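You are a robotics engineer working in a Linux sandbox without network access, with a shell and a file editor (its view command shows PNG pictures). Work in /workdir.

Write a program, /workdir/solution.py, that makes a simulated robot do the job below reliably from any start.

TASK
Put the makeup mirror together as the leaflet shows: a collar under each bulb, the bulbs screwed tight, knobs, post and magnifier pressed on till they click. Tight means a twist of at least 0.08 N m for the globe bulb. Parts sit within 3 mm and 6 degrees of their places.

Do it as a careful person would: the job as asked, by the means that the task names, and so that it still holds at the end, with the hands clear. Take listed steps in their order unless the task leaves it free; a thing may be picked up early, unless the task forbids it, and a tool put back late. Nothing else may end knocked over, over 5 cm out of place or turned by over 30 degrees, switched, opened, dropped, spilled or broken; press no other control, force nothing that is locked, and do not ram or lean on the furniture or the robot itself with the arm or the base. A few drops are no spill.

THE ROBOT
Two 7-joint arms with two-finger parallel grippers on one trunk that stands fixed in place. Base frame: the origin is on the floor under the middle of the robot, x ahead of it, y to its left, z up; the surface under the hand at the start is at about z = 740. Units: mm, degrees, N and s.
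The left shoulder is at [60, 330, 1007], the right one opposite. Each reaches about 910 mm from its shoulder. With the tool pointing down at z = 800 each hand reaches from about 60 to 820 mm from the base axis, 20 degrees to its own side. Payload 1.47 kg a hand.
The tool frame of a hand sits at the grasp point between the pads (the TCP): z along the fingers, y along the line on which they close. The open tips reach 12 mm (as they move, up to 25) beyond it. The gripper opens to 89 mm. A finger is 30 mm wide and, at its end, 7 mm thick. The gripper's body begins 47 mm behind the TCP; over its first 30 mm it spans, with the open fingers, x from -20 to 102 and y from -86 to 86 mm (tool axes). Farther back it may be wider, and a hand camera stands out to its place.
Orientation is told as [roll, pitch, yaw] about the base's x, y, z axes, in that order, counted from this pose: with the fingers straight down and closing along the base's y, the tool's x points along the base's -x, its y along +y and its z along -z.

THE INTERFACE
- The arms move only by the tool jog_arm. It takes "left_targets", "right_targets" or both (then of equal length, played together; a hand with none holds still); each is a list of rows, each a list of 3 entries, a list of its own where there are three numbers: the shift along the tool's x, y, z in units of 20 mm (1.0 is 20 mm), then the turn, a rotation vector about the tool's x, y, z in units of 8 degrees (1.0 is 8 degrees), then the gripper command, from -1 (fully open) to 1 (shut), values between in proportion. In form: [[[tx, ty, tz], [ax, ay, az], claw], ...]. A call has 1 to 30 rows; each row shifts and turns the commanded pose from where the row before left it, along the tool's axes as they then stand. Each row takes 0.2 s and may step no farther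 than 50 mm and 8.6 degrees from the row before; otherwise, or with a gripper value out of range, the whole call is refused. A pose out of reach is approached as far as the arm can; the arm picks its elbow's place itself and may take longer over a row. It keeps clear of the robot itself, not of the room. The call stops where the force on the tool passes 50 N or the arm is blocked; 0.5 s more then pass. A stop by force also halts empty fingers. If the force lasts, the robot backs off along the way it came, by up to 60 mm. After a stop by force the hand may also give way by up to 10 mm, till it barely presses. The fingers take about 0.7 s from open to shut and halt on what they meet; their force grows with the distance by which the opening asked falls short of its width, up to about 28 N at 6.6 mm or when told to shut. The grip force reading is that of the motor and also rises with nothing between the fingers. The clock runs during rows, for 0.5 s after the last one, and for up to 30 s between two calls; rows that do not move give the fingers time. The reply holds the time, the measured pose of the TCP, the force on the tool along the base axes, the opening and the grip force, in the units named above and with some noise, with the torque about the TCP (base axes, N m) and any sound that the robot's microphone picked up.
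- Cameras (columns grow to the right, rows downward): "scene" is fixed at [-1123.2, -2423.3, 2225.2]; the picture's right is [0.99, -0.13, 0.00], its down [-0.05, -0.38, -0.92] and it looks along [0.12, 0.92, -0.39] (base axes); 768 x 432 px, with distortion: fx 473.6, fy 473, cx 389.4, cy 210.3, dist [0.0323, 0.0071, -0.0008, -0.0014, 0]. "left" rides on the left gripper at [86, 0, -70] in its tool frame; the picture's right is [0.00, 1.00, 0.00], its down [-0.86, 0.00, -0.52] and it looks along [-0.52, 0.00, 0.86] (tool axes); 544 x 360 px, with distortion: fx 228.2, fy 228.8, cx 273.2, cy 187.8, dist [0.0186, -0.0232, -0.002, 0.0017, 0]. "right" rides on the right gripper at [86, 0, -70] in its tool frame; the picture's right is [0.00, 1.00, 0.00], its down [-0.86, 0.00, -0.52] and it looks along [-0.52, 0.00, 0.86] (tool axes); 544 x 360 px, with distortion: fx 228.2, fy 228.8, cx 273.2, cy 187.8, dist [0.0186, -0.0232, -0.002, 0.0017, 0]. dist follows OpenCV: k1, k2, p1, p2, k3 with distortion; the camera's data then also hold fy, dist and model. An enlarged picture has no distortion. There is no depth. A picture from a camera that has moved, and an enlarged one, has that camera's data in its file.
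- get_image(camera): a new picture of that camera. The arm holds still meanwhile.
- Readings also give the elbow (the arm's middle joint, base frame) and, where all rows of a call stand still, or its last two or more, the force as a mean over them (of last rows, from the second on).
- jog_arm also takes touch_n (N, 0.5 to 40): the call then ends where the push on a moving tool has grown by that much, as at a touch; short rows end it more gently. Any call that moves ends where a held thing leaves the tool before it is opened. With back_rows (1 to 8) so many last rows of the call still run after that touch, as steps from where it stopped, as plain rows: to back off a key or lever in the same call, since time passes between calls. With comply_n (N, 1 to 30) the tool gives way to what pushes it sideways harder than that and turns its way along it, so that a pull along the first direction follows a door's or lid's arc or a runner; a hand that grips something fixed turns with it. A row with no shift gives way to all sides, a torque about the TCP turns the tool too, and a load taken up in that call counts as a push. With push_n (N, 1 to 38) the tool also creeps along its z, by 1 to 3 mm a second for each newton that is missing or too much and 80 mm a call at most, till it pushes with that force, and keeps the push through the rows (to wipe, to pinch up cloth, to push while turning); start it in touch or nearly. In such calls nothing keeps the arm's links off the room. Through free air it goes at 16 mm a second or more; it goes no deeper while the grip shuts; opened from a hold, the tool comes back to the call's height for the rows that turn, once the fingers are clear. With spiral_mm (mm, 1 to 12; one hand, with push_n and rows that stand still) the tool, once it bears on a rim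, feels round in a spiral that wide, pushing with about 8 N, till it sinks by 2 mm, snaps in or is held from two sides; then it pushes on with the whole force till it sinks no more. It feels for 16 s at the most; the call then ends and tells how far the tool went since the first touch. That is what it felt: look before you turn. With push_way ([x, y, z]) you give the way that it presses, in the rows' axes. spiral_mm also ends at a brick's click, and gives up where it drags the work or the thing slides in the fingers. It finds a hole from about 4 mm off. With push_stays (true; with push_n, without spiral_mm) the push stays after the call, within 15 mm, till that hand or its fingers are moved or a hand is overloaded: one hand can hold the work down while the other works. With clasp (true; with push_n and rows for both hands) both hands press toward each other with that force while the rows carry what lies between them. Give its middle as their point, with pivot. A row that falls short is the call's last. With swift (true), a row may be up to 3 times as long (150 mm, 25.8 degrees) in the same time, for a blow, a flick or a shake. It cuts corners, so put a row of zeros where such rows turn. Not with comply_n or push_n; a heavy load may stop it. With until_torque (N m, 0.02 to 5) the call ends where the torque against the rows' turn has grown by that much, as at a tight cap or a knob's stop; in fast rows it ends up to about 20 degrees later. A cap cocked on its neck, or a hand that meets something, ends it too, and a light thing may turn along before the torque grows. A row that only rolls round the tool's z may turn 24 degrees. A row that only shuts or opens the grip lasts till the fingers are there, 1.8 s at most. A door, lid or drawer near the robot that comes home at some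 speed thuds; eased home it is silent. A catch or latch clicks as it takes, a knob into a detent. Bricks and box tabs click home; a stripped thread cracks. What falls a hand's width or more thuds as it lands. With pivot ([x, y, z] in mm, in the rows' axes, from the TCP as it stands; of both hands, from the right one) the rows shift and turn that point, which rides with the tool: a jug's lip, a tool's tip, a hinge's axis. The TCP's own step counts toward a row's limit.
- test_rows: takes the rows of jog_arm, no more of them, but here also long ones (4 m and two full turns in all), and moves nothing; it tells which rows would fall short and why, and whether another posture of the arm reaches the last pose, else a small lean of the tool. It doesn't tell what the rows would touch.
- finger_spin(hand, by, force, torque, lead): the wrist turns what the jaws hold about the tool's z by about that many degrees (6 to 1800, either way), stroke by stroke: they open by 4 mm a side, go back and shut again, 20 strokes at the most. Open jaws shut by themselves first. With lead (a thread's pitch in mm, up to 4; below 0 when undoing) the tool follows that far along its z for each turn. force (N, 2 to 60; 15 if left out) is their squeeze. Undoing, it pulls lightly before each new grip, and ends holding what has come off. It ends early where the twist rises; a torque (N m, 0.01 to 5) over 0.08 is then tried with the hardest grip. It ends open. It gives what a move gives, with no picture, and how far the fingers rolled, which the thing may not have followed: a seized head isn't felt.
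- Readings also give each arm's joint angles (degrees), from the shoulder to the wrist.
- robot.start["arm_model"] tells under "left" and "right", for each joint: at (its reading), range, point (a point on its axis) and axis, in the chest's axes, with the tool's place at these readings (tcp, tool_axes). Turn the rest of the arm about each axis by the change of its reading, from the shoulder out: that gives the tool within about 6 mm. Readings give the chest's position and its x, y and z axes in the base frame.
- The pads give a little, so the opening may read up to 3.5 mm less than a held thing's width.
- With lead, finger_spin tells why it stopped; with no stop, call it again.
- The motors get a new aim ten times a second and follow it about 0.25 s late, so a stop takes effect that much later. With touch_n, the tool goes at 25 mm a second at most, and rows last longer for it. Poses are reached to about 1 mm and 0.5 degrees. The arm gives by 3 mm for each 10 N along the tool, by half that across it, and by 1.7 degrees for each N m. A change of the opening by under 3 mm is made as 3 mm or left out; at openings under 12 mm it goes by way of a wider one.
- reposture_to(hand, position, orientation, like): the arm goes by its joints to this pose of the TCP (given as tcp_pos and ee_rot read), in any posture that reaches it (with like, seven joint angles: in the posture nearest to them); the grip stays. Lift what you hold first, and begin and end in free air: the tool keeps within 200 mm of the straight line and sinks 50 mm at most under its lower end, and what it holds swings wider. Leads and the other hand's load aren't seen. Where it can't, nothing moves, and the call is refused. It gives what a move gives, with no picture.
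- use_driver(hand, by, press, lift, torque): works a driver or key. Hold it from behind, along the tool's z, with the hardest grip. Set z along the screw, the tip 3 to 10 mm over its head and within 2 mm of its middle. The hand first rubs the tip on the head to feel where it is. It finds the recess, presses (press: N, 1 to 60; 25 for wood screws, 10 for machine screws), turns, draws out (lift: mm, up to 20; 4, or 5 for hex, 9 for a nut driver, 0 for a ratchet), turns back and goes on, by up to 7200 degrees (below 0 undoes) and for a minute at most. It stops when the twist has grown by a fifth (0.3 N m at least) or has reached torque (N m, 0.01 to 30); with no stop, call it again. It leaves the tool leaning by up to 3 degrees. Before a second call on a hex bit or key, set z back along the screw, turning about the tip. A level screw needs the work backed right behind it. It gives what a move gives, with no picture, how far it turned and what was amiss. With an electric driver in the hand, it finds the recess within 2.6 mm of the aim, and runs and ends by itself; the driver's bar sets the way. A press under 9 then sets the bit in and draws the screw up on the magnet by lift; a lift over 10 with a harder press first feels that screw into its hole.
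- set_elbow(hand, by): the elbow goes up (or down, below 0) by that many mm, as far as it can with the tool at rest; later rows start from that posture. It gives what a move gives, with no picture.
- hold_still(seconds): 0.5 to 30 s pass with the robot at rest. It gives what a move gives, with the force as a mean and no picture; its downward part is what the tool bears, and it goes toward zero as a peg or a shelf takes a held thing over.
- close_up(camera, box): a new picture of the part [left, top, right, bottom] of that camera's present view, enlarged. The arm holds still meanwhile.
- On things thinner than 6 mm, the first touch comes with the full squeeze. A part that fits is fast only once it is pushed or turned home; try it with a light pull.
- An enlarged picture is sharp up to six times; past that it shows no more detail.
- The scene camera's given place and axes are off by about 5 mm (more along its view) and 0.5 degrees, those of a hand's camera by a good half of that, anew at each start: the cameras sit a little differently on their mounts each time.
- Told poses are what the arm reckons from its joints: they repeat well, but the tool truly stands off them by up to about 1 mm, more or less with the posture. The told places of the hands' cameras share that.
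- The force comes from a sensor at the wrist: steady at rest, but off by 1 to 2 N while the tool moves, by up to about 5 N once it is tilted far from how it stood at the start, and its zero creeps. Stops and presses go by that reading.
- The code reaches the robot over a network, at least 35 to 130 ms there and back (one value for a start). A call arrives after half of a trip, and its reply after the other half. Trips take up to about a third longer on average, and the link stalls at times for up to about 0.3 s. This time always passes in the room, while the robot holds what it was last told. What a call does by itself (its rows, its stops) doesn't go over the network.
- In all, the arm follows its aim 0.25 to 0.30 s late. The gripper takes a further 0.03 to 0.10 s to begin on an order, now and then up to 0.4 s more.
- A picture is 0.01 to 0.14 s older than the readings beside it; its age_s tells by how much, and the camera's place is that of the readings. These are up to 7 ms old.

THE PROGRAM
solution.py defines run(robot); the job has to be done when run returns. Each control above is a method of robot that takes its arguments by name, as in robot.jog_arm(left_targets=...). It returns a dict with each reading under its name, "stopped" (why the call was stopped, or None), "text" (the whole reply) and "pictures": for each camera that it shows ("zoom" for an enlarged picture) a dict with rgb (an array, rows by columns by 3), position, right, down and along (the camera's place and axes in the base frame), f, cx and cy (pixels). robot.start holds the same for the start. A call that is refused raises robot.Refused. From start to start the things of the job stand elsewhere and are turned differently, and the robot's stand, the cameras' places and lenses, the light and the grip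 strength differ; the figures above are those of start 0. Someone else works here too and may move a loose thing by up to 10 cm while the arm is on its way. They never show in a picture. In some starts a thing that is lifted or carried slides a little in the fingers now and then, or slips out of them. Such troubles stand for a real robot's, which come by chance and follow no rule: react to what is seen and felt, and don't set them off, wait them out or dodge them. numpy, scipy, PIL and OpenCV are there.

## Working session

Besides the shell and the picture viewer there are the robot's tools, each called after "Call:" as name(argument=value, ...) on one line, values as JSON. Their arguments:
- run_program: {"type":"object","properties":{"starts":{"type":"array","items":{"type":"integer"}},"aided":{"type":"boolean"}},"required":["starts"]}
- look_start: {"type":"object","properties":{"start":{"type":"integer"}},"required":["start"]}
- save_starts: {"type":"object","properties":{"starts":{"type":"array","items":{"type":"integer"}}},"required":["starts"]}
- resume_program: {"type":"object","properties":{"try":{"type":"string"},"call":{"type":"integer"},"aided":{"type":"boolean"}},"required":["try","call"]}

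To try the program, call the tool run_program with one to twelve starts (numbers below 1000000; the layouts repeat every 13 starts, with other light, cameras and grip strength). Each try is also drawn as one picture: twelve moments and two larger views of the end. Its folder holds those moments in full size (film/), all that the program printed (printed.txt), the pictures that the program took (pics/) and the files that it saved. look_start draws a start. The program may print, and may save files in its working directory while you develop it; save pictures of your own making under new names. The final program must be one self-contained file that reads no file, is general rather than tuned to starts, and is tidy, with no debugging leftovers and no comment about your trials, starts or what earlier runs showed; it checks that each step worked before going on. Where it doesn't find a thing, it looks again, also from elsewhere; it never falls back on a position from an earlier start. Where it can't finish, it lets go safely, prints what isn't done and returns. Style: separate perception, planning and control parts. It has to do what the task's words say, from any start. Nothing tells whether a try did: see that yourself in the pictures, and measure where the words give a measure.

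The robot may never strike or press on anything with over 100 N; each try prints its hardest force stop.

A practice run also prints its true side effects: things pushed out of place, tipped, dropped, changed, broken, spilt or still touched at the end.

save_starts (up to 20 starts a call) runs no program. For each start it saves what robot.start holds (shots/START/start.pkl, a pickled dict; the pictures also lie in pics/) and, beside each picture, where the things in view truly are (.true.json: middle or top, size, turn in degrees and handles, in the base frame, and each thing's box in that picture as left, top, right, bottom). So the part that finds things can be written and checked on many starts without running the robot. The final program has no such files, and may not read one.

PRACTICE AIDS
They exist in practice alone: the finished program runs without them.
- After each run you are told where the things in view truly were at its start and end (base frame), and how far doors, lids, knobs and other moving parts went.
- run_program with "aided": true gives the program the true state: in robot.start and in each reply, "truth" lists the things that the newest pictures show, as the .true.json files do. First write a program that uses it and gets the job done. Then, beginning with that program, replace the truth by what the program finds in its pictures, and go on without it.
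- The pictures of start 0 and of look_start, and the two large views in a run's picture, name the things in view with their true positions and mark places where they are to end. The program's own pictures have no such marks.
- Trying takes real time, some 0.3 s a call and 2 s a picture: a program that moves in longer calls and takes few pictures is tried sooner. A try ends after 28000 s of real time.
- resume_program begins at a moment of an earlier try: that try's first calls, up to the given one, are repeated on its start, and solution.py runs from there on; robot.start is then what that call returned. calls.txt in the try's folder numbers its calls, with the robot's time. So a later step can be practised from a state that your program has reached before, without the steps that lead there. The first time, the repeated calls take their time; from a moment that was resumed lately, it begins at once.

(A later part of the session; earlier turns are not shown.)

```bash
cd /workdir; cat dev/src/22_survey.py dev/src/24_scene.py
```

```text
class Grid:
    """Square cells over the robot's surroundings; rows run along x, columns along y."""

    def __init__(self, cell, low, high):
        self.cell, self.low = cell, np.array(low, np.float32)
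        self.shape = tuple(np.round((high - self.low) / cell).astype(int))
        self.xy = np.stack(np.indices(self.shape), -1).astype(np.float32) * cell + self.low

    def at(self, z):
        return np.dstack([self.xy, np.broadcast_to(z, self.shape)])

    def index(self, points):
        cells = np.clip(np.round((points[..., :2] - self.low) / self.cell), 0, np.array(self.shape) - 1).astype(int)
        return cells[..., 0], cells[..., 1]

    def disc(self, radius):
        reach = int(radius / self.cell)
        return (np.hypot(*np.ogrid[-reach:reach + 1, -reach:reach + 1]) <= radius / self.cell + 0.2).astype(np.uint8)

    def opened(self, mask, radius):
        return cv2.morphologyEx(mask.astype(np.uint8), cv2.MORPH_OPEN, self.disc(radius)) > 0

    def match(self, signal, pattern, size, headings, z):
        """The pose at which a pattern (a function of points in its own frame) agrees best with the signal."""
        reach = int(size / 2 / self.cell)
        offsets = np.dstack([*np.mgrid[-reach:reach + 1, -reach:reach + 1] * self.cell, np.zeros((2 * reach + 1,) * 2)])
        best = Fit(None, -np.inf)
        for heading in headings:
            kernel = pattern(offsets @ turn(UP, heading)).astype(np.float32)
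            scores = cv2.filter2D(signal.astype(np.float32), -1, kernel / np.abs(kernel).sum(),
                                  borderType=cv2.BORDER_CONSTANT)
            if scores.max() > best.score:
                best = Fit(Pose([*self.xy.reshape(-1, 2)[scores.argmax()], z], turn(UP, heading)), scores.max())
        return best


def patch_pattern(box, rim, hole=None):
    """+1 on a box (but for its hole) and -1 on a rim round it."""
    def pattern(points):
        inside = box.covers(points) & np.logical_not(hole and hole.covers(points))
        return np.where(inside, 1, -1) * box.covers(points, rim)
    return pattern


class Survey:
    """Wide views of the table, sorted by colour."""
    grid = Grid(2.5, (180, -880), (1020, 800))

    def __init__(self, views):
        self.views = views
        self.colours = {}
        for hand in HANDS:
            own = [v for v in views if v.hand == hand]
            if own:
                self.colours.update(zip(own, self.sort_colours(np.array([v.rgb for v in own], np.float32))))

    @staticmethod
    def sort_colours(pictures):
        """Masks of wood, pink, gold and dark for the pictures of one camera, measured against its own grey."""
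        r, g, b = np.moveaxis(np.log(ndimage.gaussian_filter(pictures, (0, 1, 1, 0)) + 8), -1, 0)
        red, yellow = r - g, g - b
        lit = (g > 4.2) & (r < 5.5)
        grey = np.array([0.03, 0.06])
        for _ in range(6):
            neutral = lit & (np.hypot(red - grey[0], yellow - grey[1]) < 0.07)
            grey = np.array([red[neutral].mean(), yellow[neutral].mean()]) if neutral.any() else grey
        red, yellow = red - grey[0], yellow - grey[1]
        dark = np.clip(2 * (np.median(g[neutral]) - g) - 0.6, 0, 1)
        masks = dict(wood=(red > 0.05) & (yellow > 0.3 * red) & (yellow < 0.3) & (dark < 1),
                     pink=(red > 0.06) & (yellow < 0.15 * red) & (dark < 0.5),
                     gold=(yellow > 0.3) & (red > -0.02), dark=dark * (yellow < 0.1))
        return [{name: mask[i].astype(np.float32) for name, mask in masks.items()} for i in range(len(pictures))]

    def share(self, colour, z):
        """For each cell at height z: the share of the views on it that show this colour; NaN if there is none."""
        points = self.grid.at(z)
        total, count = np.zeros((2, *self.grid.shape))
        for view in self.views:
            pixels = view.project(points)
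            seen = view.open_at(pixels)
            total += seen * sample(self.colours[view][colour], pixels)
            count += seen
        return total / np.where(count > 0, count, np.nan)

    def find(self, colour, box, z, headings, rim, hole=None, where=True, sign=1):
        """The pose of a flat thing of one colour (with sign -1: of any other colour)."""
        signal = np.nan_to_num(sign * (2 * self.share(colour, z) * where - 1))
        size = np.linalg.norm((box.high - box.low)[:2] + 2 * rim)
        return self.grid.match(signal, patch_pattern(box, rim, hole), size, headings, z)

    def roundness(self, z, radius, where, ball):
        """For the cells at height z: how well the views show the outline of a ball, or a level disc, there."""
        centres = self.grid.at(z)[where]
        total, count = np.zeros((2, len(centres)))
        a = np.linspace(0, 2 * np.pi, 16, endpoint=False)[:, None]
        for view in self.views:
            seen = view.open_at(view.project(centres))
            middle = centres[seen, None]
            facing = unit(middle - view.camera.p) if ball else UP
            side = unit(np.cross(facing, [1., 0., 0.]))
            pixels = view.project(middle + radius * (np.cos(a) * side + np.sin(a) * np.cross(facing, side)))
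            total[seen] += saturate(view.edge_strength(pixels, unit(pixels - view.project(middle)))).mean(1)
            count[seen] += 1
        result = np.zeros(self.grid.shape)
        result[where] = total / (count + 0.3)
        return result

    def blobs(self, colour, z, radius, where):
        """For the cells at height z: how much more of a colour lies within the radius than just beyond it."""
        share = np.nan_to_num(self.share(colour, z)).astype(np.float32)
        inner, outer = (cv2.filter2D(share, -1, d / d.sum()) for d in map(self.grid.disc, (radius, radius + 8)))
        return (inner - 0.7 * outer) * where

    def peaks(self, scores, least, most):
        """The places of the best local maxima, best first."""
        top = (scores == ndimage.maximum_filter(scores, footprint=self.grid.disc(18))) & (scores > least)
        return self.grid.xy[top][np.argsort(-scores[top])[:most]]

    def candidates(self, kind, floor, where):
        """Where parts of this kind may lie, the likeliest place first."""
        if kind is BULBS:
            scores = np.max([self.roundness(floor + h, 20, where, True) for h in (20, 27, 41)], 0)
        elif kind is MAGNIFIERS:
            scores = np.max([self.roundness(floor + h, 24.5, where, False) for h in (20, 25)], 0)
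        elif kind is KNOBS:
            scores = self.roundness(floor + 16, 11.5, where, False) + self.blobs('dark', floor + 12, 12, where)
        else:
            scores = np.max([self.blobs('gold', floor + h, kind.width / 2, where) for _, h in kind.rests], 0)
        return self.peaks(scores, 0.05, len(kind.seats) + 8)

    def showing(self, point):
        """The views that show a point, the steepest first."""
        around = point + 22 * np.array([(0, 0, 0), (1, 0, 0), (-1, 0, 0), (0, 1, 0), (0, -1, 0)])
        shown = {view: view.open_at(view.project(around)).sum() for view in self.views}
        return sorted((view for view in self.views if shown[view] > 1),
                      key=lambda view: angle(view.camera.p - point, UP) - 20 * shown[view])


class Scene:
    """What is known of the table: the room, the mirror, its seats and the parts."""
    COARSE = (3, 2, 1.5, 1, .6, .6)
    FOUND = 0.4     # the least score of a fit that is believed
    WALL_Z, CLUTTER_Z, SIDE_Z = 3000., 1010., 800.

    def __init__(self):
        self.mat = self.table = self.mirror = self.tray = self.holder = self.survey = None
        self.things, self.seats = [], []
        for kind in LEAFLET_ORDER:
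            for at in np.array(kind.seats, float):
                below = [seat for seat in self.seats if (seat.at[:2] == at[:2]).all()]
                self.seats.append(Seat(kind, at, *below))
        x, y = np.moveaxis(Space.GRID.xy, -1, 0)
        self.room = np.select([y > 450, x > 760], [self.WALL_Z, self.CLUTTER_Z], 850.).astype(np.float32)

    def update(self, survey):
        """Take in a new survey; False if it doesn't show the mirror."""
        self.survey = survey
        if self.mat is None:
            self.map_room()
        fit = survey.find('pink', FRAME, FACE_Z, range(0, 360, 3), 15, GLASS)
        if fit.score < 0.5:
            return False
        outline = Group([(FRAME, (0, 0, 0))] + self.landmarks())
        mirror = fit_contour(survey.views, outline, fit.pose, (6, 6, .7), .7, self.COARSE, spacing=1.5, spin=4).pose
        self.shift_mirror(mirror)
        self.find_stands()
        self.find_things()
        return True

    def refined(self, shape, fit):
        return fit_contour(self.survey.views, shape, fit.pose, (6, 6, .1), .01, self.COARSE, spacing=1, spin=4).pose

    def map_room(self):
        """Find the mat, the table's edges, the wall at its left one and the tall things behind the mat."""
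        survey, grid = self.survey, self.survey.grid
        self.mat = self.refined(MAT, survey.find('wood', MAT, MAT_Z, range(-130, -49, 2), 25, sign=-1))
        local = self.mat.inverse()(grid.at(0))
        wood = grid.opened(survey.share('wood', TABLE_Z) > 0.3, 12)
        top = local[wood]
        self.table = Box(np.percentile(top, 0.1, axis=0), np.percentile(top, 99.9, axis=0))
        hidden = (local[..., 1] > MAT.high[1]) & ~wood
        tall = ndimage.binary_dilation(grid.opened(hidden, 45), iterations=10, mask=hidden)
        self.open = self.table.covers(local, 5) & ~tall
        cells = Space.GRID.at(0)
        along = self.mat.inverse()(cells)[..., 0]
        self.room = np.select([along < self.table.low[0] + 5, tall[grid.index(cells)], along > self.table.high[0]],
                              [self.WALL_Z, self.CLUTTER_Z, self.SIDE_Z], TABLE_Z).astype(np.float32)

    def find_stands(self):
        """Find the bulbs' tray and the post's holder."""
        survey, cells = self.survey, self.survey.grid.at(0)
        free = self.open & ~FRAME.covers(self.mirror.inverse()(cells), 2)
        self.tray = self.refined(TRAY, survey.find('dark', TRAY, TRAY_Z, range(0, 180, 3), 12, where=free))
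        free &= ~TRAY.covers(self.tray.inverse()(cells), 15)
        spots = [np.r_[xy, HOLDER_Z] for xy in survey.peaks(survey.blobs('dark', HOLDER_Z, 22, free), 0.02, 8)]
        fits = [locate(HOLDER, [Pose(spot, turn(UP, a)) for a in range(0, 90, 10)], survey.showing(spot), 20,
                       (3, 3, .1), .01, 6) for spot in spots if survey.showing(spot)]
        fit = max(fits, key=lambda f: f.score, default=Fit(None, 0))
        self.holder = fit.pose if fit.score > self.FOUND else None

    def find_things(self):
        """Keep the parts that are fast in the mirror or still in their places, and search for the others."""
        for thing in list(self.things):
            seat = self.seat_of(thing)
            if not (seat and seat.done and (thing.kind is not COLLARS or self.above(seat).thing)):
                views, screens = self.survey.showing(thing.waist), self.screens(thing.waist, thing)
                fit = fit_contour(views, thing.kind.shape, thing.pose, 1, 3, (1, .6, .4), screens, 1.2)
                if fit.score < self.FOUND + 0.05:
                    self.forget(thing)
        floor = self.floor(self.survey.grid.at(0))
        for kind in COLLARS, POSTS, MAGNIFIERS, BULBS, KNOBS:
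            if not self.missing(kind):
                continue
            for xy in self.survey.candidates(kind, floor, self.vacant(kind)):
                views = self.survey.showing(np.r_[xy, FACE_Z])
                if self.missing(kind) and views and self.vacant(kind)[self.survey.grid.index(xy)]:
                    fit = self.recognise(kind, xy, views)
                    note('cand', kind.name, xy, len(views), round(fit.score, 2), fit.pose.p, angle(fit.pose.axis, UP))  # DBG
                    if fit.score > self.FOUND and not (
                            kind is MAGNIFIERS and self.recognise(BULBS, xy, views).score > fit.score):
                        self.add(Thing(kind, fit.pose))

    def recognise(self, kind, xy, views, without=None):
        """Fit a part of this kind near a place, in whichever way it rests there."""
        floor = self.floor(np.array([[*xy, 0]]))[0]
        guesses = [resting(kind, np.r_[xy, floor + height], leaning(tilt, heading))
                   for tilt, height in kind.rests + kind.perches for heading in range(0, 360 if tilt else 1, 15)]
        guesses += [self.place(seat).shifted(kind.holds * share * UP) for seat in self.seats for share in (0, 1)
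                    if seat.kind is kind and np.linalg.norm(self.place(seat).p[:2] - xy) < 20]
        return locate(kind.shape, guesses, views, 14, (5, 5, 3), 10, screens=self.screens(np.r_[xy, floor], without))

    def vacant(self, kind):
        """The cells where a part of this kind that isn't known yet may lie."""
        free, xy = self.open.copy(), self.survey.grid.xy
        spots = [(t.waist, 0.55 * t.kind.width) for t in self.things if t.kind is kind or not self.seat_of(t)]
        if kind is KNOBS:
            spots += [(self.mirror(at), 15) for at in SOCKETS + [POST_HOLE]]
            spots += [(self.holder.p, 24)] if self.holder else []
        for point, radius in spots:
            free &= np.linalg.norm(xy - point[:2], axis=-1) > radius
        return free

    def add(self, thing):
        """Take a part into the scene; if it stands in a seat, say so."""
        self.things.append(thing)
        for seat in self.seats:
            if seat.kind is thing.kind and not seat.thing and self.stands_in(thing, seat):
                seat.thing = thing

    def stands_in(self, thing, seat):
        local = self.place(seat).inverse() @ thing.pose
        return (math.hypot(*local.p[:2]) < 3 and -3 < local.p[2] < thing.kind.holds + 1.5 and
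                angle(local.axis, UP) < (15 if thing.kind is BULBS else 8))

    def forget(self, thing):
        self.things.remove(thing)
        seat = self.seat_of(thing)
        if seat:
            seat.thing, seat.done = None, False

    def missing(self, kind):
        return len(kind.seats) - sum(thing.kind is kind for thing in self.things)

    def loose(self, kind):
        return [thing for thing in self.things if thing.kind is kind and not self.seat_of(thing)]

    def seat_of(self, thing):
        return next((seat for seat in self.seats if seat.thing is thing), None)

    def above(self, seat):
        return next(other for other in self.seats if other.below is seat)

    def place(self, seat, mirror=None):
        return (mirror or self.mirror) @ Pose(seat.at)

    def shift_mirror(self, mirror):
        for seat in self.seats:
            if seat.thing:
                seat.thing.pose = mirror @ self.mirror.inverse() @ seat.thing.pose
        self.mirror = mirror

    def landmarks(self):
        """The uppermost shape at each station of the mirror, with its offset in the mirror's frame."""
        marks = {tuple(at[:2]): (shape, at) for shape, at in FITTINGS + [(HOLE, POST_HOLE)]}
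        for seat in self.seats:
            if seat.done:
                marks[tuple(seat.at[:2])] = (seat.kind.shape, seat.at)
        return list(marks.values())

    def furniture(self):
        return [(box, pose) for box, pose in ((MAT, self.mat), (TRAY, self.tray), (FRAME, self.mirror)) if pose]

    def floor(self, points):
        """The height of what a part would rest on at these points."""
        z = np.full(points.shape[:-1], TABLE_Z)
        for box, pose in self.furniture():
            z[box.covers(pose.inverse()(points))] = pose.p[2]
        return z

    def solids(self, without=None):
        """Everything that stands on the table, as (shape, pose)."""
        solids = self.furniture() + [(t.kind.shape, t.pose) for t in self.things if t is not without]
        solids += [(HOLDER, self.holder)] if self.holder else []
        return solids + [(shape, self.mirror @ Pose(at)) for shape, at in FITTINGS if self.mirror]

    def screens(self, point, without=None):
        """What may hide a thing at this point from a camera."""
        return [(shape, pose) for shape, pose in self.solids(without) if shape is not MAT and
                (shape.covers(pose.inverse()(point), 60) if isinstance(shape, Box) else
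                 np.linalg.norm(pose.p - point) < 100)]
```

```bash
cd /workdir; cat dev/src/30_kinematics.py dev/src/32_space.py dev/src/34_planner.py
```

```text
# ------------------------------------------------------------------ planning

class Kinematics:
    """Closed-form kinematics of one arm; its joints turn about z, y, z, y, z, y, z in turn."""
    LAST_JOINT = np.radians(np.arange(-168, 169, 8.))

    def __init__(self, model, chest):
        R, shift, points, axes = np.eye(3), np.zeros(3), [], []
        for point, axis, reading in zip(np.array(model['point']), np.array(model['axis']), model['at']):
            points.append(R @ point + shift)
            axes.append(R @ axis)
            undo = turn(axis, -reading)
            shift, R = shift + R @ (point - undo @ point), R @ undo
        flat = np.array([1., 0., 1.])
        self.shoulder = points[1] + chest
        self.upper, self.fore = (points[3] - points[1]) * flat, (points[5] - points[3]) * flat
        self.hand = (R @ model['tcp'] + shift - points[5]) * flat
        self.flange = np.round(R @ np.array(model['tool_axes']).T)
        self.sign = np.round(np.sum(axes, 1))
        self.low, self.high = np.array(model['range'], float).T

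    def forward(self, joints):
        """The tool's pose, the elbow and the wrist."""
        a = np.moveaxis(np.radians(joints * self.sign), -1, 0)
        upper = about(2, a[0]) @ about(1, a[1]) @ about(2, a[2])
        fore = upper @ about(1, a[3])
        hand = fore @ about(2, a[4]) @ about(1, a[5])
        elbow = self.shoulder + upper @ self.upper
        wrist = elbow + fore @ self.fore
        return Pose(wrist + hand @ self.hand, hand @ about(2, a[6]) @ self.flange), elbow, wrist

    def postures(self, tools):
        """Postures for an array of tool poses, indexed (pose, choice): joints (NaN if none), elbows and wrists."""
        hand = (tools.R @ self.flange.T)[:, None] @ about(2, -self.LAST_JOINT)
        wrist = tools.p[:, None] - hand @ self.hand
        span = wrist - self.shoulder
        upper, fore = np.linalg.norm(self.upper), np.linalg.norm(self.fore)
        straight = math.atan2(*self.upper[::2]) - math.atan2(*self.fore[::2])
        joints, elbows = [], []
        with np.errstate(invalid='ignore'):
            a4 = straight + np.arccos(((span * span).sum(-1) - upper ** 2 - fore ** 2) / (2 * upper * fore))
            in_fore, in_hand = about(1, -a4) @ self.upper + self.fore, rotate(back(hand), span)
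            bend = np.arccos(in_fore[..., 2] / np.hypot(in_hand[..., 0], in_hand[..., 2]))
            for side in (1, -1):
                a6 = side * bend - np.arctan2(in_hand[..., 0], in_hand[..., 2])
                R = hand @ about(1, -a6)
                d = rotate(back(R), span) * np.sign(in_fore[..., :1])
                a5 = np.arctan2(-d[..., 1], d[..., 0])
                R = R @ about(2, -a5) @ about(1, -a4)
                s = np.where(R[..., 2, 0] > 0, -1, 1)
                a1, a3 = np.arctan2(s * R[..., 1, 2], s * R[..., 0, 2]), np.arctan2(s * R[..., 2, 1], -s * R[..., 2, 0])
                a2, a7 = s * np.arccos(np.clip(R[..., 2, 2], -1, 1)), np.broadcast_to(self.LAST_JOINT, a1.shape)
                joints.append(np.stack([a1, a2, a3, a4, a5, a6, a7], -1))
                elbows.append(self.shoulder + R @ self.upper)
        joints = (np.degrees(np.concatenate(joints, 1)) * self.sign + 180) % 360 - 180
        return joints, np.concatenate(elbows, 1), np.concatenate([wrist, wrist], 1)

    def strain(self, joints):
        """How awkward postures are: near a limit, twisted or stretched. Infinite where they can't be used."""
        room = np.minimum(joints - self.low, self.high - joints)
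        cost = (np.maximum(0, 22 - room) ** 2).sum(-1) / 150 + (np.maximum(0, 62 - joints[..., 3]) / 12) ** 2
        cost += ((joints[..., [0, 2, 4]] / [140, 60, 80]) ** 2).sum(-1)
        return np.where((room.min(-1) > 5) & (joints[..., 3] > 38), cost, np.inf)


class Space:
    """The heights of all that stands round the robot, widened by several margins."""
    GRID = Grid(1., (-50, -880), (1020, 800))
    MARGINS = {6: 0., 3: 0.5, 1: 1.6, 0: 5.}     # what it costs if the fingers keep no more than this to the side
    BODY, LINK = 9, 70

    def __init__(self, scene, shoulders, without=None):
        self.heights = scene.room.copy()
        for shoulder in shoulders:
            self.add(Box([-65, -65, 0], [65, 65, 40]), Pose(shoulder))
        for shape, pose in scene.solids(without):
            self.add(shape, pose)
        self.widened = {m: cv2.dilate(self.heights, self.GRID.disc(m)) for m in (*self.MARGINS, self.BODY)}
        self.widened[self.LINK] = cv2.dilate(self.heights, np.ones((2 * self.LINK - 15,) * 2, np.uint8))

    def add(self, shape, pose):
        if isinstance(shape, Box):
            top = pose(shape.skin(1e4))
            corners = cv2.convexHull(np.stack(self.GRID.index(top)[::-1], -1).astype(np.int32))
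            covered = cv2.fillConvexPoly(np.zeros_like(self.heights), corners, float(pose.p[2] + shape.high[2]))
            np.maximum(self.heights, covered, out=self.heights)
        else:
            skin = pose(shape.skin(0.7))
            np.maximum.at(self.heights, self.GRID.index(skin), skin[:, 2])

    def clearance(self, points, margin):
        """How far each set of points stays above whatever lies within the margin of them."""
        return (points[..., 2] - self.widened[margin][self.GRID.index(points)]).min(-1)

    def hand_cost(self, tools, opening):
        """The risk of having the hand at each of these poses; infinite where it would touch something."""
        corners, fingers, rest = hand_points(round(opening))
        cost = np.full(len(tools.p), np.inf)
        fit = np.flatnonzero(self.clearance(tools(corners), 0) > 0.8)
        fit = fit[self.clearance(tools[fit](rest), self.BODY) > 5]
        points = tools[fit](fingers)
        for margin, risk in reversed(self.MARGINS.items()):
            clear = self.clearance(points, margin) > 0.8
            fit, points = fit[clear], points[clear]
            cost[fit] = risk
        return cost

    def links_cost(self, elbows, wrists):
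        """The risk of having the elbow, forearm and wrist there."""
        points = np.nan_to_num(np.stack([elbows, (elbows + wrists) / 2, wrists], -2))
        clearance = self.clearance(points, self.LINK) - self.LINK
        return np.where(clearance > 0, np.maximum(0, 1 - clearance / 40), np.inf)


SPINS = np.arange(0, 360, 15)
HOVER = 55.
FORWARD = turn(UP, 180) @ TOOL_DOWN
PARKING = {'left': Pose([270, 260, 1080], FORWARD), 'right': Pose([270, -300, 1080], FORWARD)}


@dataclass
class Move:
    """A pose for a hand to work at, and the posture in which the arm hovers over it."""
    hand: str
    tool: Pose
    joints: np.ndarray
    opening: float
    cost: float


@dataclass
class Ratings:
    """The cost of each (place, grip, spin) for one hand."""
    hand: str
    tools: Pose
    cost: np.ndarray
    joints: np.ndarray
    openings: np.ndarray

    def move(self, index):
        return Move(self.hand, self.tools[index], self.joints[index], self.openings[index], self.cost[index])

    def best(self, place, grip):
        return self.move((place, grip, self.cost[place, grip].argmin()))


@dataclass
class Leg:
    """One carry: which thing is taken how, and where it is put."""
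    cost: float = np.inf
    thing: Thing = None
    grip: Pose = None
    take: Move = None
    goal: Pose = None
    put: Move = None
    final: bool = False


def pitched(pitch, skew=0):
    """How a part is turned in the hand: upright at pitch 0, its foot toward the camera above 0."""
    return turn([0, 1, 0], pitch) @ turn([1, 0, 0], 180 + skew)


@lru_cache(maxsize=None)
def grips_of(kind):
    """The poses in the hand at which a part may be held, and the risk of each."""
    tip = tip_depth(kind.width)
    patch = np.array([(x, 0, z) for x in (-3, 0, 3) for z in np.linspace(-5, 5, 11)])
    grips, risks = [], []
    for pitch in range(-120, 121, 10):
        for skew in (0, -20, 20, -35, 35) if kind is BULBS and abs(pitch) > 30 else (0,):
            for rank, depth in enumerate(kind.depths):
                for aside in (0, -5, 5) if kind is BULBS else (0, -9, 9):
                    waist = Pose([aside, 0, tip - depth], pitched(pitch, skew))
                    contact = waist(patch)
                    cover = np.mean((contact[:, 2] < tip) & (np.abs(contact[:, 0]) < 15))
                    hidden = kind in (BULBS, POSTS) and pitch < -5
                    if cover > 0.45:
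                        grips.append(waist @ Pose([0, 0, -kind.waist]))
                        risks.append(2.5 * (1 - cover) + 0.25 * rank + 0.04 * abs(aside) + abs(skew) / 15 + hidden)
    return Pose.stack(grips), np.array(risks)


def levelled(pose):
    """The same place and axis, spun so that the y axis is level."""
    side = np.cross(UP, pose.axis)
    side = unit(side if np.linalg.norm(side) > 0.05 else np.cross(pose.axis, [1., 0., 0.]))
    return Pose(pose.p, np.c_[np.cross(side, pose.axis), side, pose.axis])


def approach(tools):
    """The steepest way along which open fingers pass a part on both sides."""
    closing = tools.R[..., 1]
    return unit(UP - closing * closing[..., 2:])


def aligned(tool, grip, goal):
    """The pose nearest to `tool` that brings a part held at `grip` to the goal."""
    part = tool @ grip
    return tool.turned(swing(part.axis, goal.axis), part.p).shifted(goal.p - part.p)


class Planner:
    """Chooses hands, grips, postures and ways."""
    RESTAGING = 3.

    def __init__(self, scene, kinematics):
        self.scene, self.kinematics = scene, kinematics
        self.failures = []

    def space(self, without=None):
        return Space(self.scene, [k.shoulder for k in self.kinematics.values()], without)

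    def postures(self, space, hand, tools, lift=0.):
        """For each tool pose the least cost of the arm, there and lifted, and the lifted posture."""
        kinematics = self.kinematics[hand]
        joints, elbows, wrists = kinematics.postures(tools)
        cost = kinematics.strain(joints) + space.links_cost(elbows, wrists)
        if lift:
            joints = kinematics.postures(tools.shifted(lift * UP))[0]
            cost = np.maximum(cost, kinematics.strain(joints))
        parked = PARKING[HANDS[hand == 'left']].p
        cost[np.linalg.norm((wrists - parked) * [1, 1, 0.3], axis=-1) < 230] = np.inf
        best = np.arange(len(cost)), cost.argmin(1)
        return cost[best], joints[best]

    def rate(self, space, hand, places, grips, width, slacks=((14, 0.), (7, 0.8))):
        """Rate the hand holding a part at each place, with each grip and at each spin about the part's axis."""
        frames = Pose.stack([levelled(place) for place in places])[:, None, None] @ Pose.spins(SPINS)
        tools = frames @ grips.inverse()[None, :, None]
        tilt = np.degrees(np.arccos(np.clip(-tools.R[..., 2, 2], -1, 1)))
        roll = np.degrees(np.arcsin(np.abs(np.clip(tools.R[..., 2, 1], -1, 1))))
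        reach = np.linalg.norm(tools.p - 247 * tools.axis - self.kinematics[hand].shoulder, axis=-1)
        cost = np.where((tilt < 68) & (roll < 32) & (reach < 725), (tilt / 35) ** 2 + (roll / 14) ** 2, np.inf)
        joints, openings = np.zeros(cost.shape + (7,)), np.zeros(cost.shape)
        live = np.isfinite(cost)
        cost[live] += 0.4 * space.hand_cost(tools[live], width)
        live = np.isfinite(cost)
        risks = np.array([space.hand_cost(tools[live], width + slack) + extra for slack, extra in slacks])
        cost[live] += risks.min(0)
        openings[live] = width + np.array(slacks)[risks.argmin(0), 0]
        live = np.isfinite(cost) & (roll > 6)
        cost[live] += space.hand_cost(tools[live].shifted(20 * approach(tools[live])), width + slacks[-1][0])
        live = np.isfinite(cost)
        strain, joints[live] = self.postures(space, hand, tools[live], HOVER)
        cost[live] += 0.5 * strain
        for failed_hand, failed in self.failures:
            distance, turned = tools.gap(failed)
            cost += 2.5 * ((distance < 40) & (turned < 25) & (failed_hand == hand))
        return Ratings(hand, tools, cost, joints, openings)

    def rate_seat(self, space, hand, kind, seat, grips):
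        """Rate putting a part in its seat, which the fingers need not follow quite to the end."""
        ratings = self.rate(space, hand, [seat.shifted(kind.holds * UP), seat], grips, kind.width)
        ratings.cost[0] += 0.6
        return ratings

    def carry(self, kind, seat, things):
        """The best first leg of bringing one of these things to a seat."""
        grips, risks = grips_of(kind)
        offers = []
        for thing in things:
            space = self.space(without=thing)
            for hand in HANDS:
                takes = self.rate(space, hand, [thing.pose], grips, kind.width)
                offers.append((thing, hand, grips, takes.cost[0].min(-1) + risks, takes))
        return self.choose(kind, seat, offers)

    def carry_on(self, thing, hand, grip, seat):
        """The best place for a thing that is held already."""
        return self.choose(thing.kind, seat, [(thing, hand, Pose.stack([grip]), np.zeros(1), None)])

    def choose(self, kind, seat, offers):
        """Go straight to the seat if that is easy; else weigh it against setting the thing down on the way."""
        space = self.space()
        grips, risks = grips_of(kind)
        ends = {hand: self.rate_seat(space, hand, kind, seat, grips) for hand in HANDS}
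        best = Leg()
        for thing, hand, held, costs, takes in offers:
            puts = ends[hand] if takes else self.rate_seat(space, hand, kind, seat, held)
            totals = costs + puts.cost.min(-1)
            depth, i = np.unravel_index(totals.argmin(), totals.shape)
            if totals[depth, i] < best.cost:
                best = Leg(totals[depth, i], thing, held[i], takes and takes.best(0, i), seat, puts.best(depth, i), True)
        offers = sorted((offer for offer in offers if np.isfinite(offer[3].min())), key=lambda offer: offer[3].min())
        for rank, rest in enumerate(kind.rests):
            places = self.rest_places(space, kind, *rest)
            if not offers or not places or best.cost < offers[0][3].min() + self.RESTAGING + 2.5 + 2 * rank:
                continue
            onward = np.full(len(places), np.inf)
            for hand, puts in ends.items():
                costs = puts.cost.min((0, 2)) + risks
                few = self.few(grips, costs)
                rated = self.rate(space, hand, places, grips[few], kind.width).cost.min(-1) + costs[few]
                onward = np.minimum(onward, rated.min(1) + self.RESTAGING + 2 * rank)
            for thing, hand, held, costs, takes in offers[:2]:
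                few = self.few(held, costs)
                puts = self.rate(space, hand, places, held[few], kind.width)
                totals = puts.cost.min(-1) + costs[few] + onward[:, None]
                place, j = np.unravel_index(totals.argmin(), totals.shape)
                if totals[place, j] < best.cost:
                    best = Leg(totals[place, j], thing, held[few[j]], takes and takes.best(0, few[j]),
                               places[place], puts.best(place, j))
        return best

    @staticmethod
    def few(grips, costs):
        """The cheapest grip of each of the cheapest few pitches."""
        order = np.argsort(costs)
        first = np.unique(np.round(grips.axis[order], 2) + 0., axis=0, return_index=True)[1]
        return order[np.sort(first)[:7]]

    def rest_places(self, space, kind, tilt, height):
        """Poses on free, flat table at which a part can be set down and taken again."""
        xy = np.mgrid[300:720:20, -400:400:20].reshape(2, -1).T
        spots = np.c_[xy, self.scene.floor(np.c_[xy, np.zeros(len(xy))])]
        disc = np.array([r * leaning(90, a) for r in (0, 15, 30, 45, 60) for a in range(0, 360, 20)])
        around = spots[:, None] + disc
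        free = (np.abs(space.widened[6][space.GRID.index(around)] - spots[:, 2:]) < 1).all(1) & (spots[:, 2] <= MAT_Z)
        free &= self.scene.table.covers(self.scene.mat.inverse()(around)).all(1)
        chosen = []
        for spot in sorted(spots[free], key=lambda s: math.hypot(s[0] - 420, s[1])):
            if len(chosen) < 8 and all(np.linalg.norm(spot - other) > 70 for other in chosen):
                chosen.append(spot)
        return [resting(kind, spot + height * UP, leaning(tilt, heading))
                for spot in chosen for heading in range(0, 360 if tilt else 1, 30)]

    def press(self, thing):
        """How to press on the top of a part with the tips of the shut fingers."""
        pitches = np.arange(-30, 31, 10)
        tips = Pose.stack([Pose([15 * np.sign(pitch), 0, tip_depth(0)], pitched(pitch)) for pitch in pitches])
        top, space = thing.pose @ Pose([0, 0, thing.kind.shape.high]), self.space(without=thing)
        moves = []
        for hand in HANDS:
            ratings = self.rate(space, hand, [top.shifted(2 * UP)], tips, 0, slacks=((0, 0.),))
            ratings.cost += np.abs(pitches)[:, None] / 8
            moves += [ratings.best(0, i) for i in range(len(pitches))]
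        move = min(moves, key=lambda m: m.cost)
        return replace(move, tool=move.tool.shifted(-2 * UP))

    def screw(self, bulb, seat):
        """Where to grip a bulb, were it seated, for clockwise strokes; and how long a stroke is."""
        waist = Pose([0, 0, tip_depth(BULBS.width) - BULBS.depths[0]])
        grips = Pose.stack([waist @ Pose(R=pitched(pitch)) @ Pose([0, 0, -BULBS.waist]) for pitch in range(-40, 41, 10)])
        space, best, stroke = self.space(without=bulb), Move(None, None, None, 0, np.inf), 0
        for hand in HANDS:
            ratings = self.rate(space, hand, [seat], grips, BULBS.width, slacks=((12, 0.),))
            cost, joints = ratings.cost[0], ratings.joints[0, ..., 3:]
            smooth = np.abs(np.roll(joints, 1, 1) - joints).max(-1) < 60
            for steps in 8, 6, 4, 2:
                passed = np.array([np.roll(cost, i, 1) for i in range(steps + 1)])
                totals = (passed.mean(0) + passed.max(0)) / 2 + 8 / steps
                totals[~np.all([np.roll(smooth, i, 1) for i in range(steps)], 0)] = np.inf
                grip, spin = np.unravel_index(totals.argmin(), totals.shape)
                if totals[grip, spin] < best.cost:
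                    best = replace(ratings.move((0, grip, spin)), cost=totals[grip, spin])
                    stroke = steps * SPINS[1]
        return best, stroke

    def look(self, hand, mount, eye, target):
        """A pose at which the hand's camera is at `eye` and looks at the target."""
        headings, tools = np.array([0, -30, 30, -60, 60, -90, 90]), []
        for heading in headings:
            R = turn(UP, heading) @ FORWARD
            R = swing(R @ mount.axis, np.subtract(target, eye)) @ R
            tools.append(Pose(eye - R @ mount.p, R))
        tools, space = Pose.stack(tools), self.space()
        cost, joints = self.postures(space, hand, tools)
        cost += np.abs(headings) / 15 + space.hand_cost(tools, OPEN)
        return Move(hand, tools[cost.argmin()], joints[cost.argmin()], OPEN, cost.min())

    def park(self, hand):
        cost, joints = self.postures(self.space(), hand, Pose.stack([PARKING[hand]]))
        return Move(hand, PARKING[hand], joints[0], OPEN, cost[0])

    def routes(self, hand, start, end, body):
        """Free ways between two postures, shortest first, as the postures to pass; `body` outlines the hand."""
        kinematics, space = self.kinematics[hand], self.space()
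        stops = []
        for joints in start, end:
            tool = kinematics.forward(joints)[0]
            inward = unit((kinematics.shoulder - tool.p) * [1, 1, 0])
            for rise, back_off in (60, 0), (140, 40), (230, 120):
                options = kinematics.postures(Pose.stack([tool.shifted(rise * UP + back_off * inward)]))[0][0]
                change = np.abs(options - joints).sum(1) / 30 + kinematics.strain(options)
                stops += [options[np.nanargmin(change)]] if np.isfinite(change).any() else []
        homes = Pose.stack([Pose([x, kinematics.shoulder[1] * share, 1020], FORWARD)
                            for x, share in ((450, 0.4), (350, 0.7))])
        stops += [joints for cost, joints in zip(*self.postures(space, hand, homes)) if np.isfinite(cost)]
        stops = [start, end] + stops

        @lru_cache(maxsize=None)
        def free(a, b):
            steps = 6 + int(np.abs(stops[a] - stops[b]).max() / 2)
            tools, elbows, wrists = kinematics.forward(np.linspace(stops[a], stops[b], steps))
            room = np.minimum(space.clearance(tools(body), space.BODY), 18)
            links = np.isfinite(space.links_cost(elbows, wrists))
            stray = np.linalg.norm(tools.p - np.linspace(tools.p[0], tools.p[-1], steps), axis=1)
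            return (room.min() >= min(room[0], room[-1]) - 2 and (links.all() or not links[0]) and
                    stray.max() < 170 and tools.p[:, 2].min() > tools.p[[0, -1], 2].min() - 40)

        ways = [(0, *via, 1) for count in range(4) for via in permutations(range(2, len(stops)), count)]
        for way in sorted(ways, key=lambda w: sum(np.abs(stops[a] - stops[b]).max() + 30 for a, b in zip(w, w[1:]))):
            if all(free(a, b) for a, b in zip(way, way[1:])):
                yield [stops[i] for i in way[1:-1]]
```

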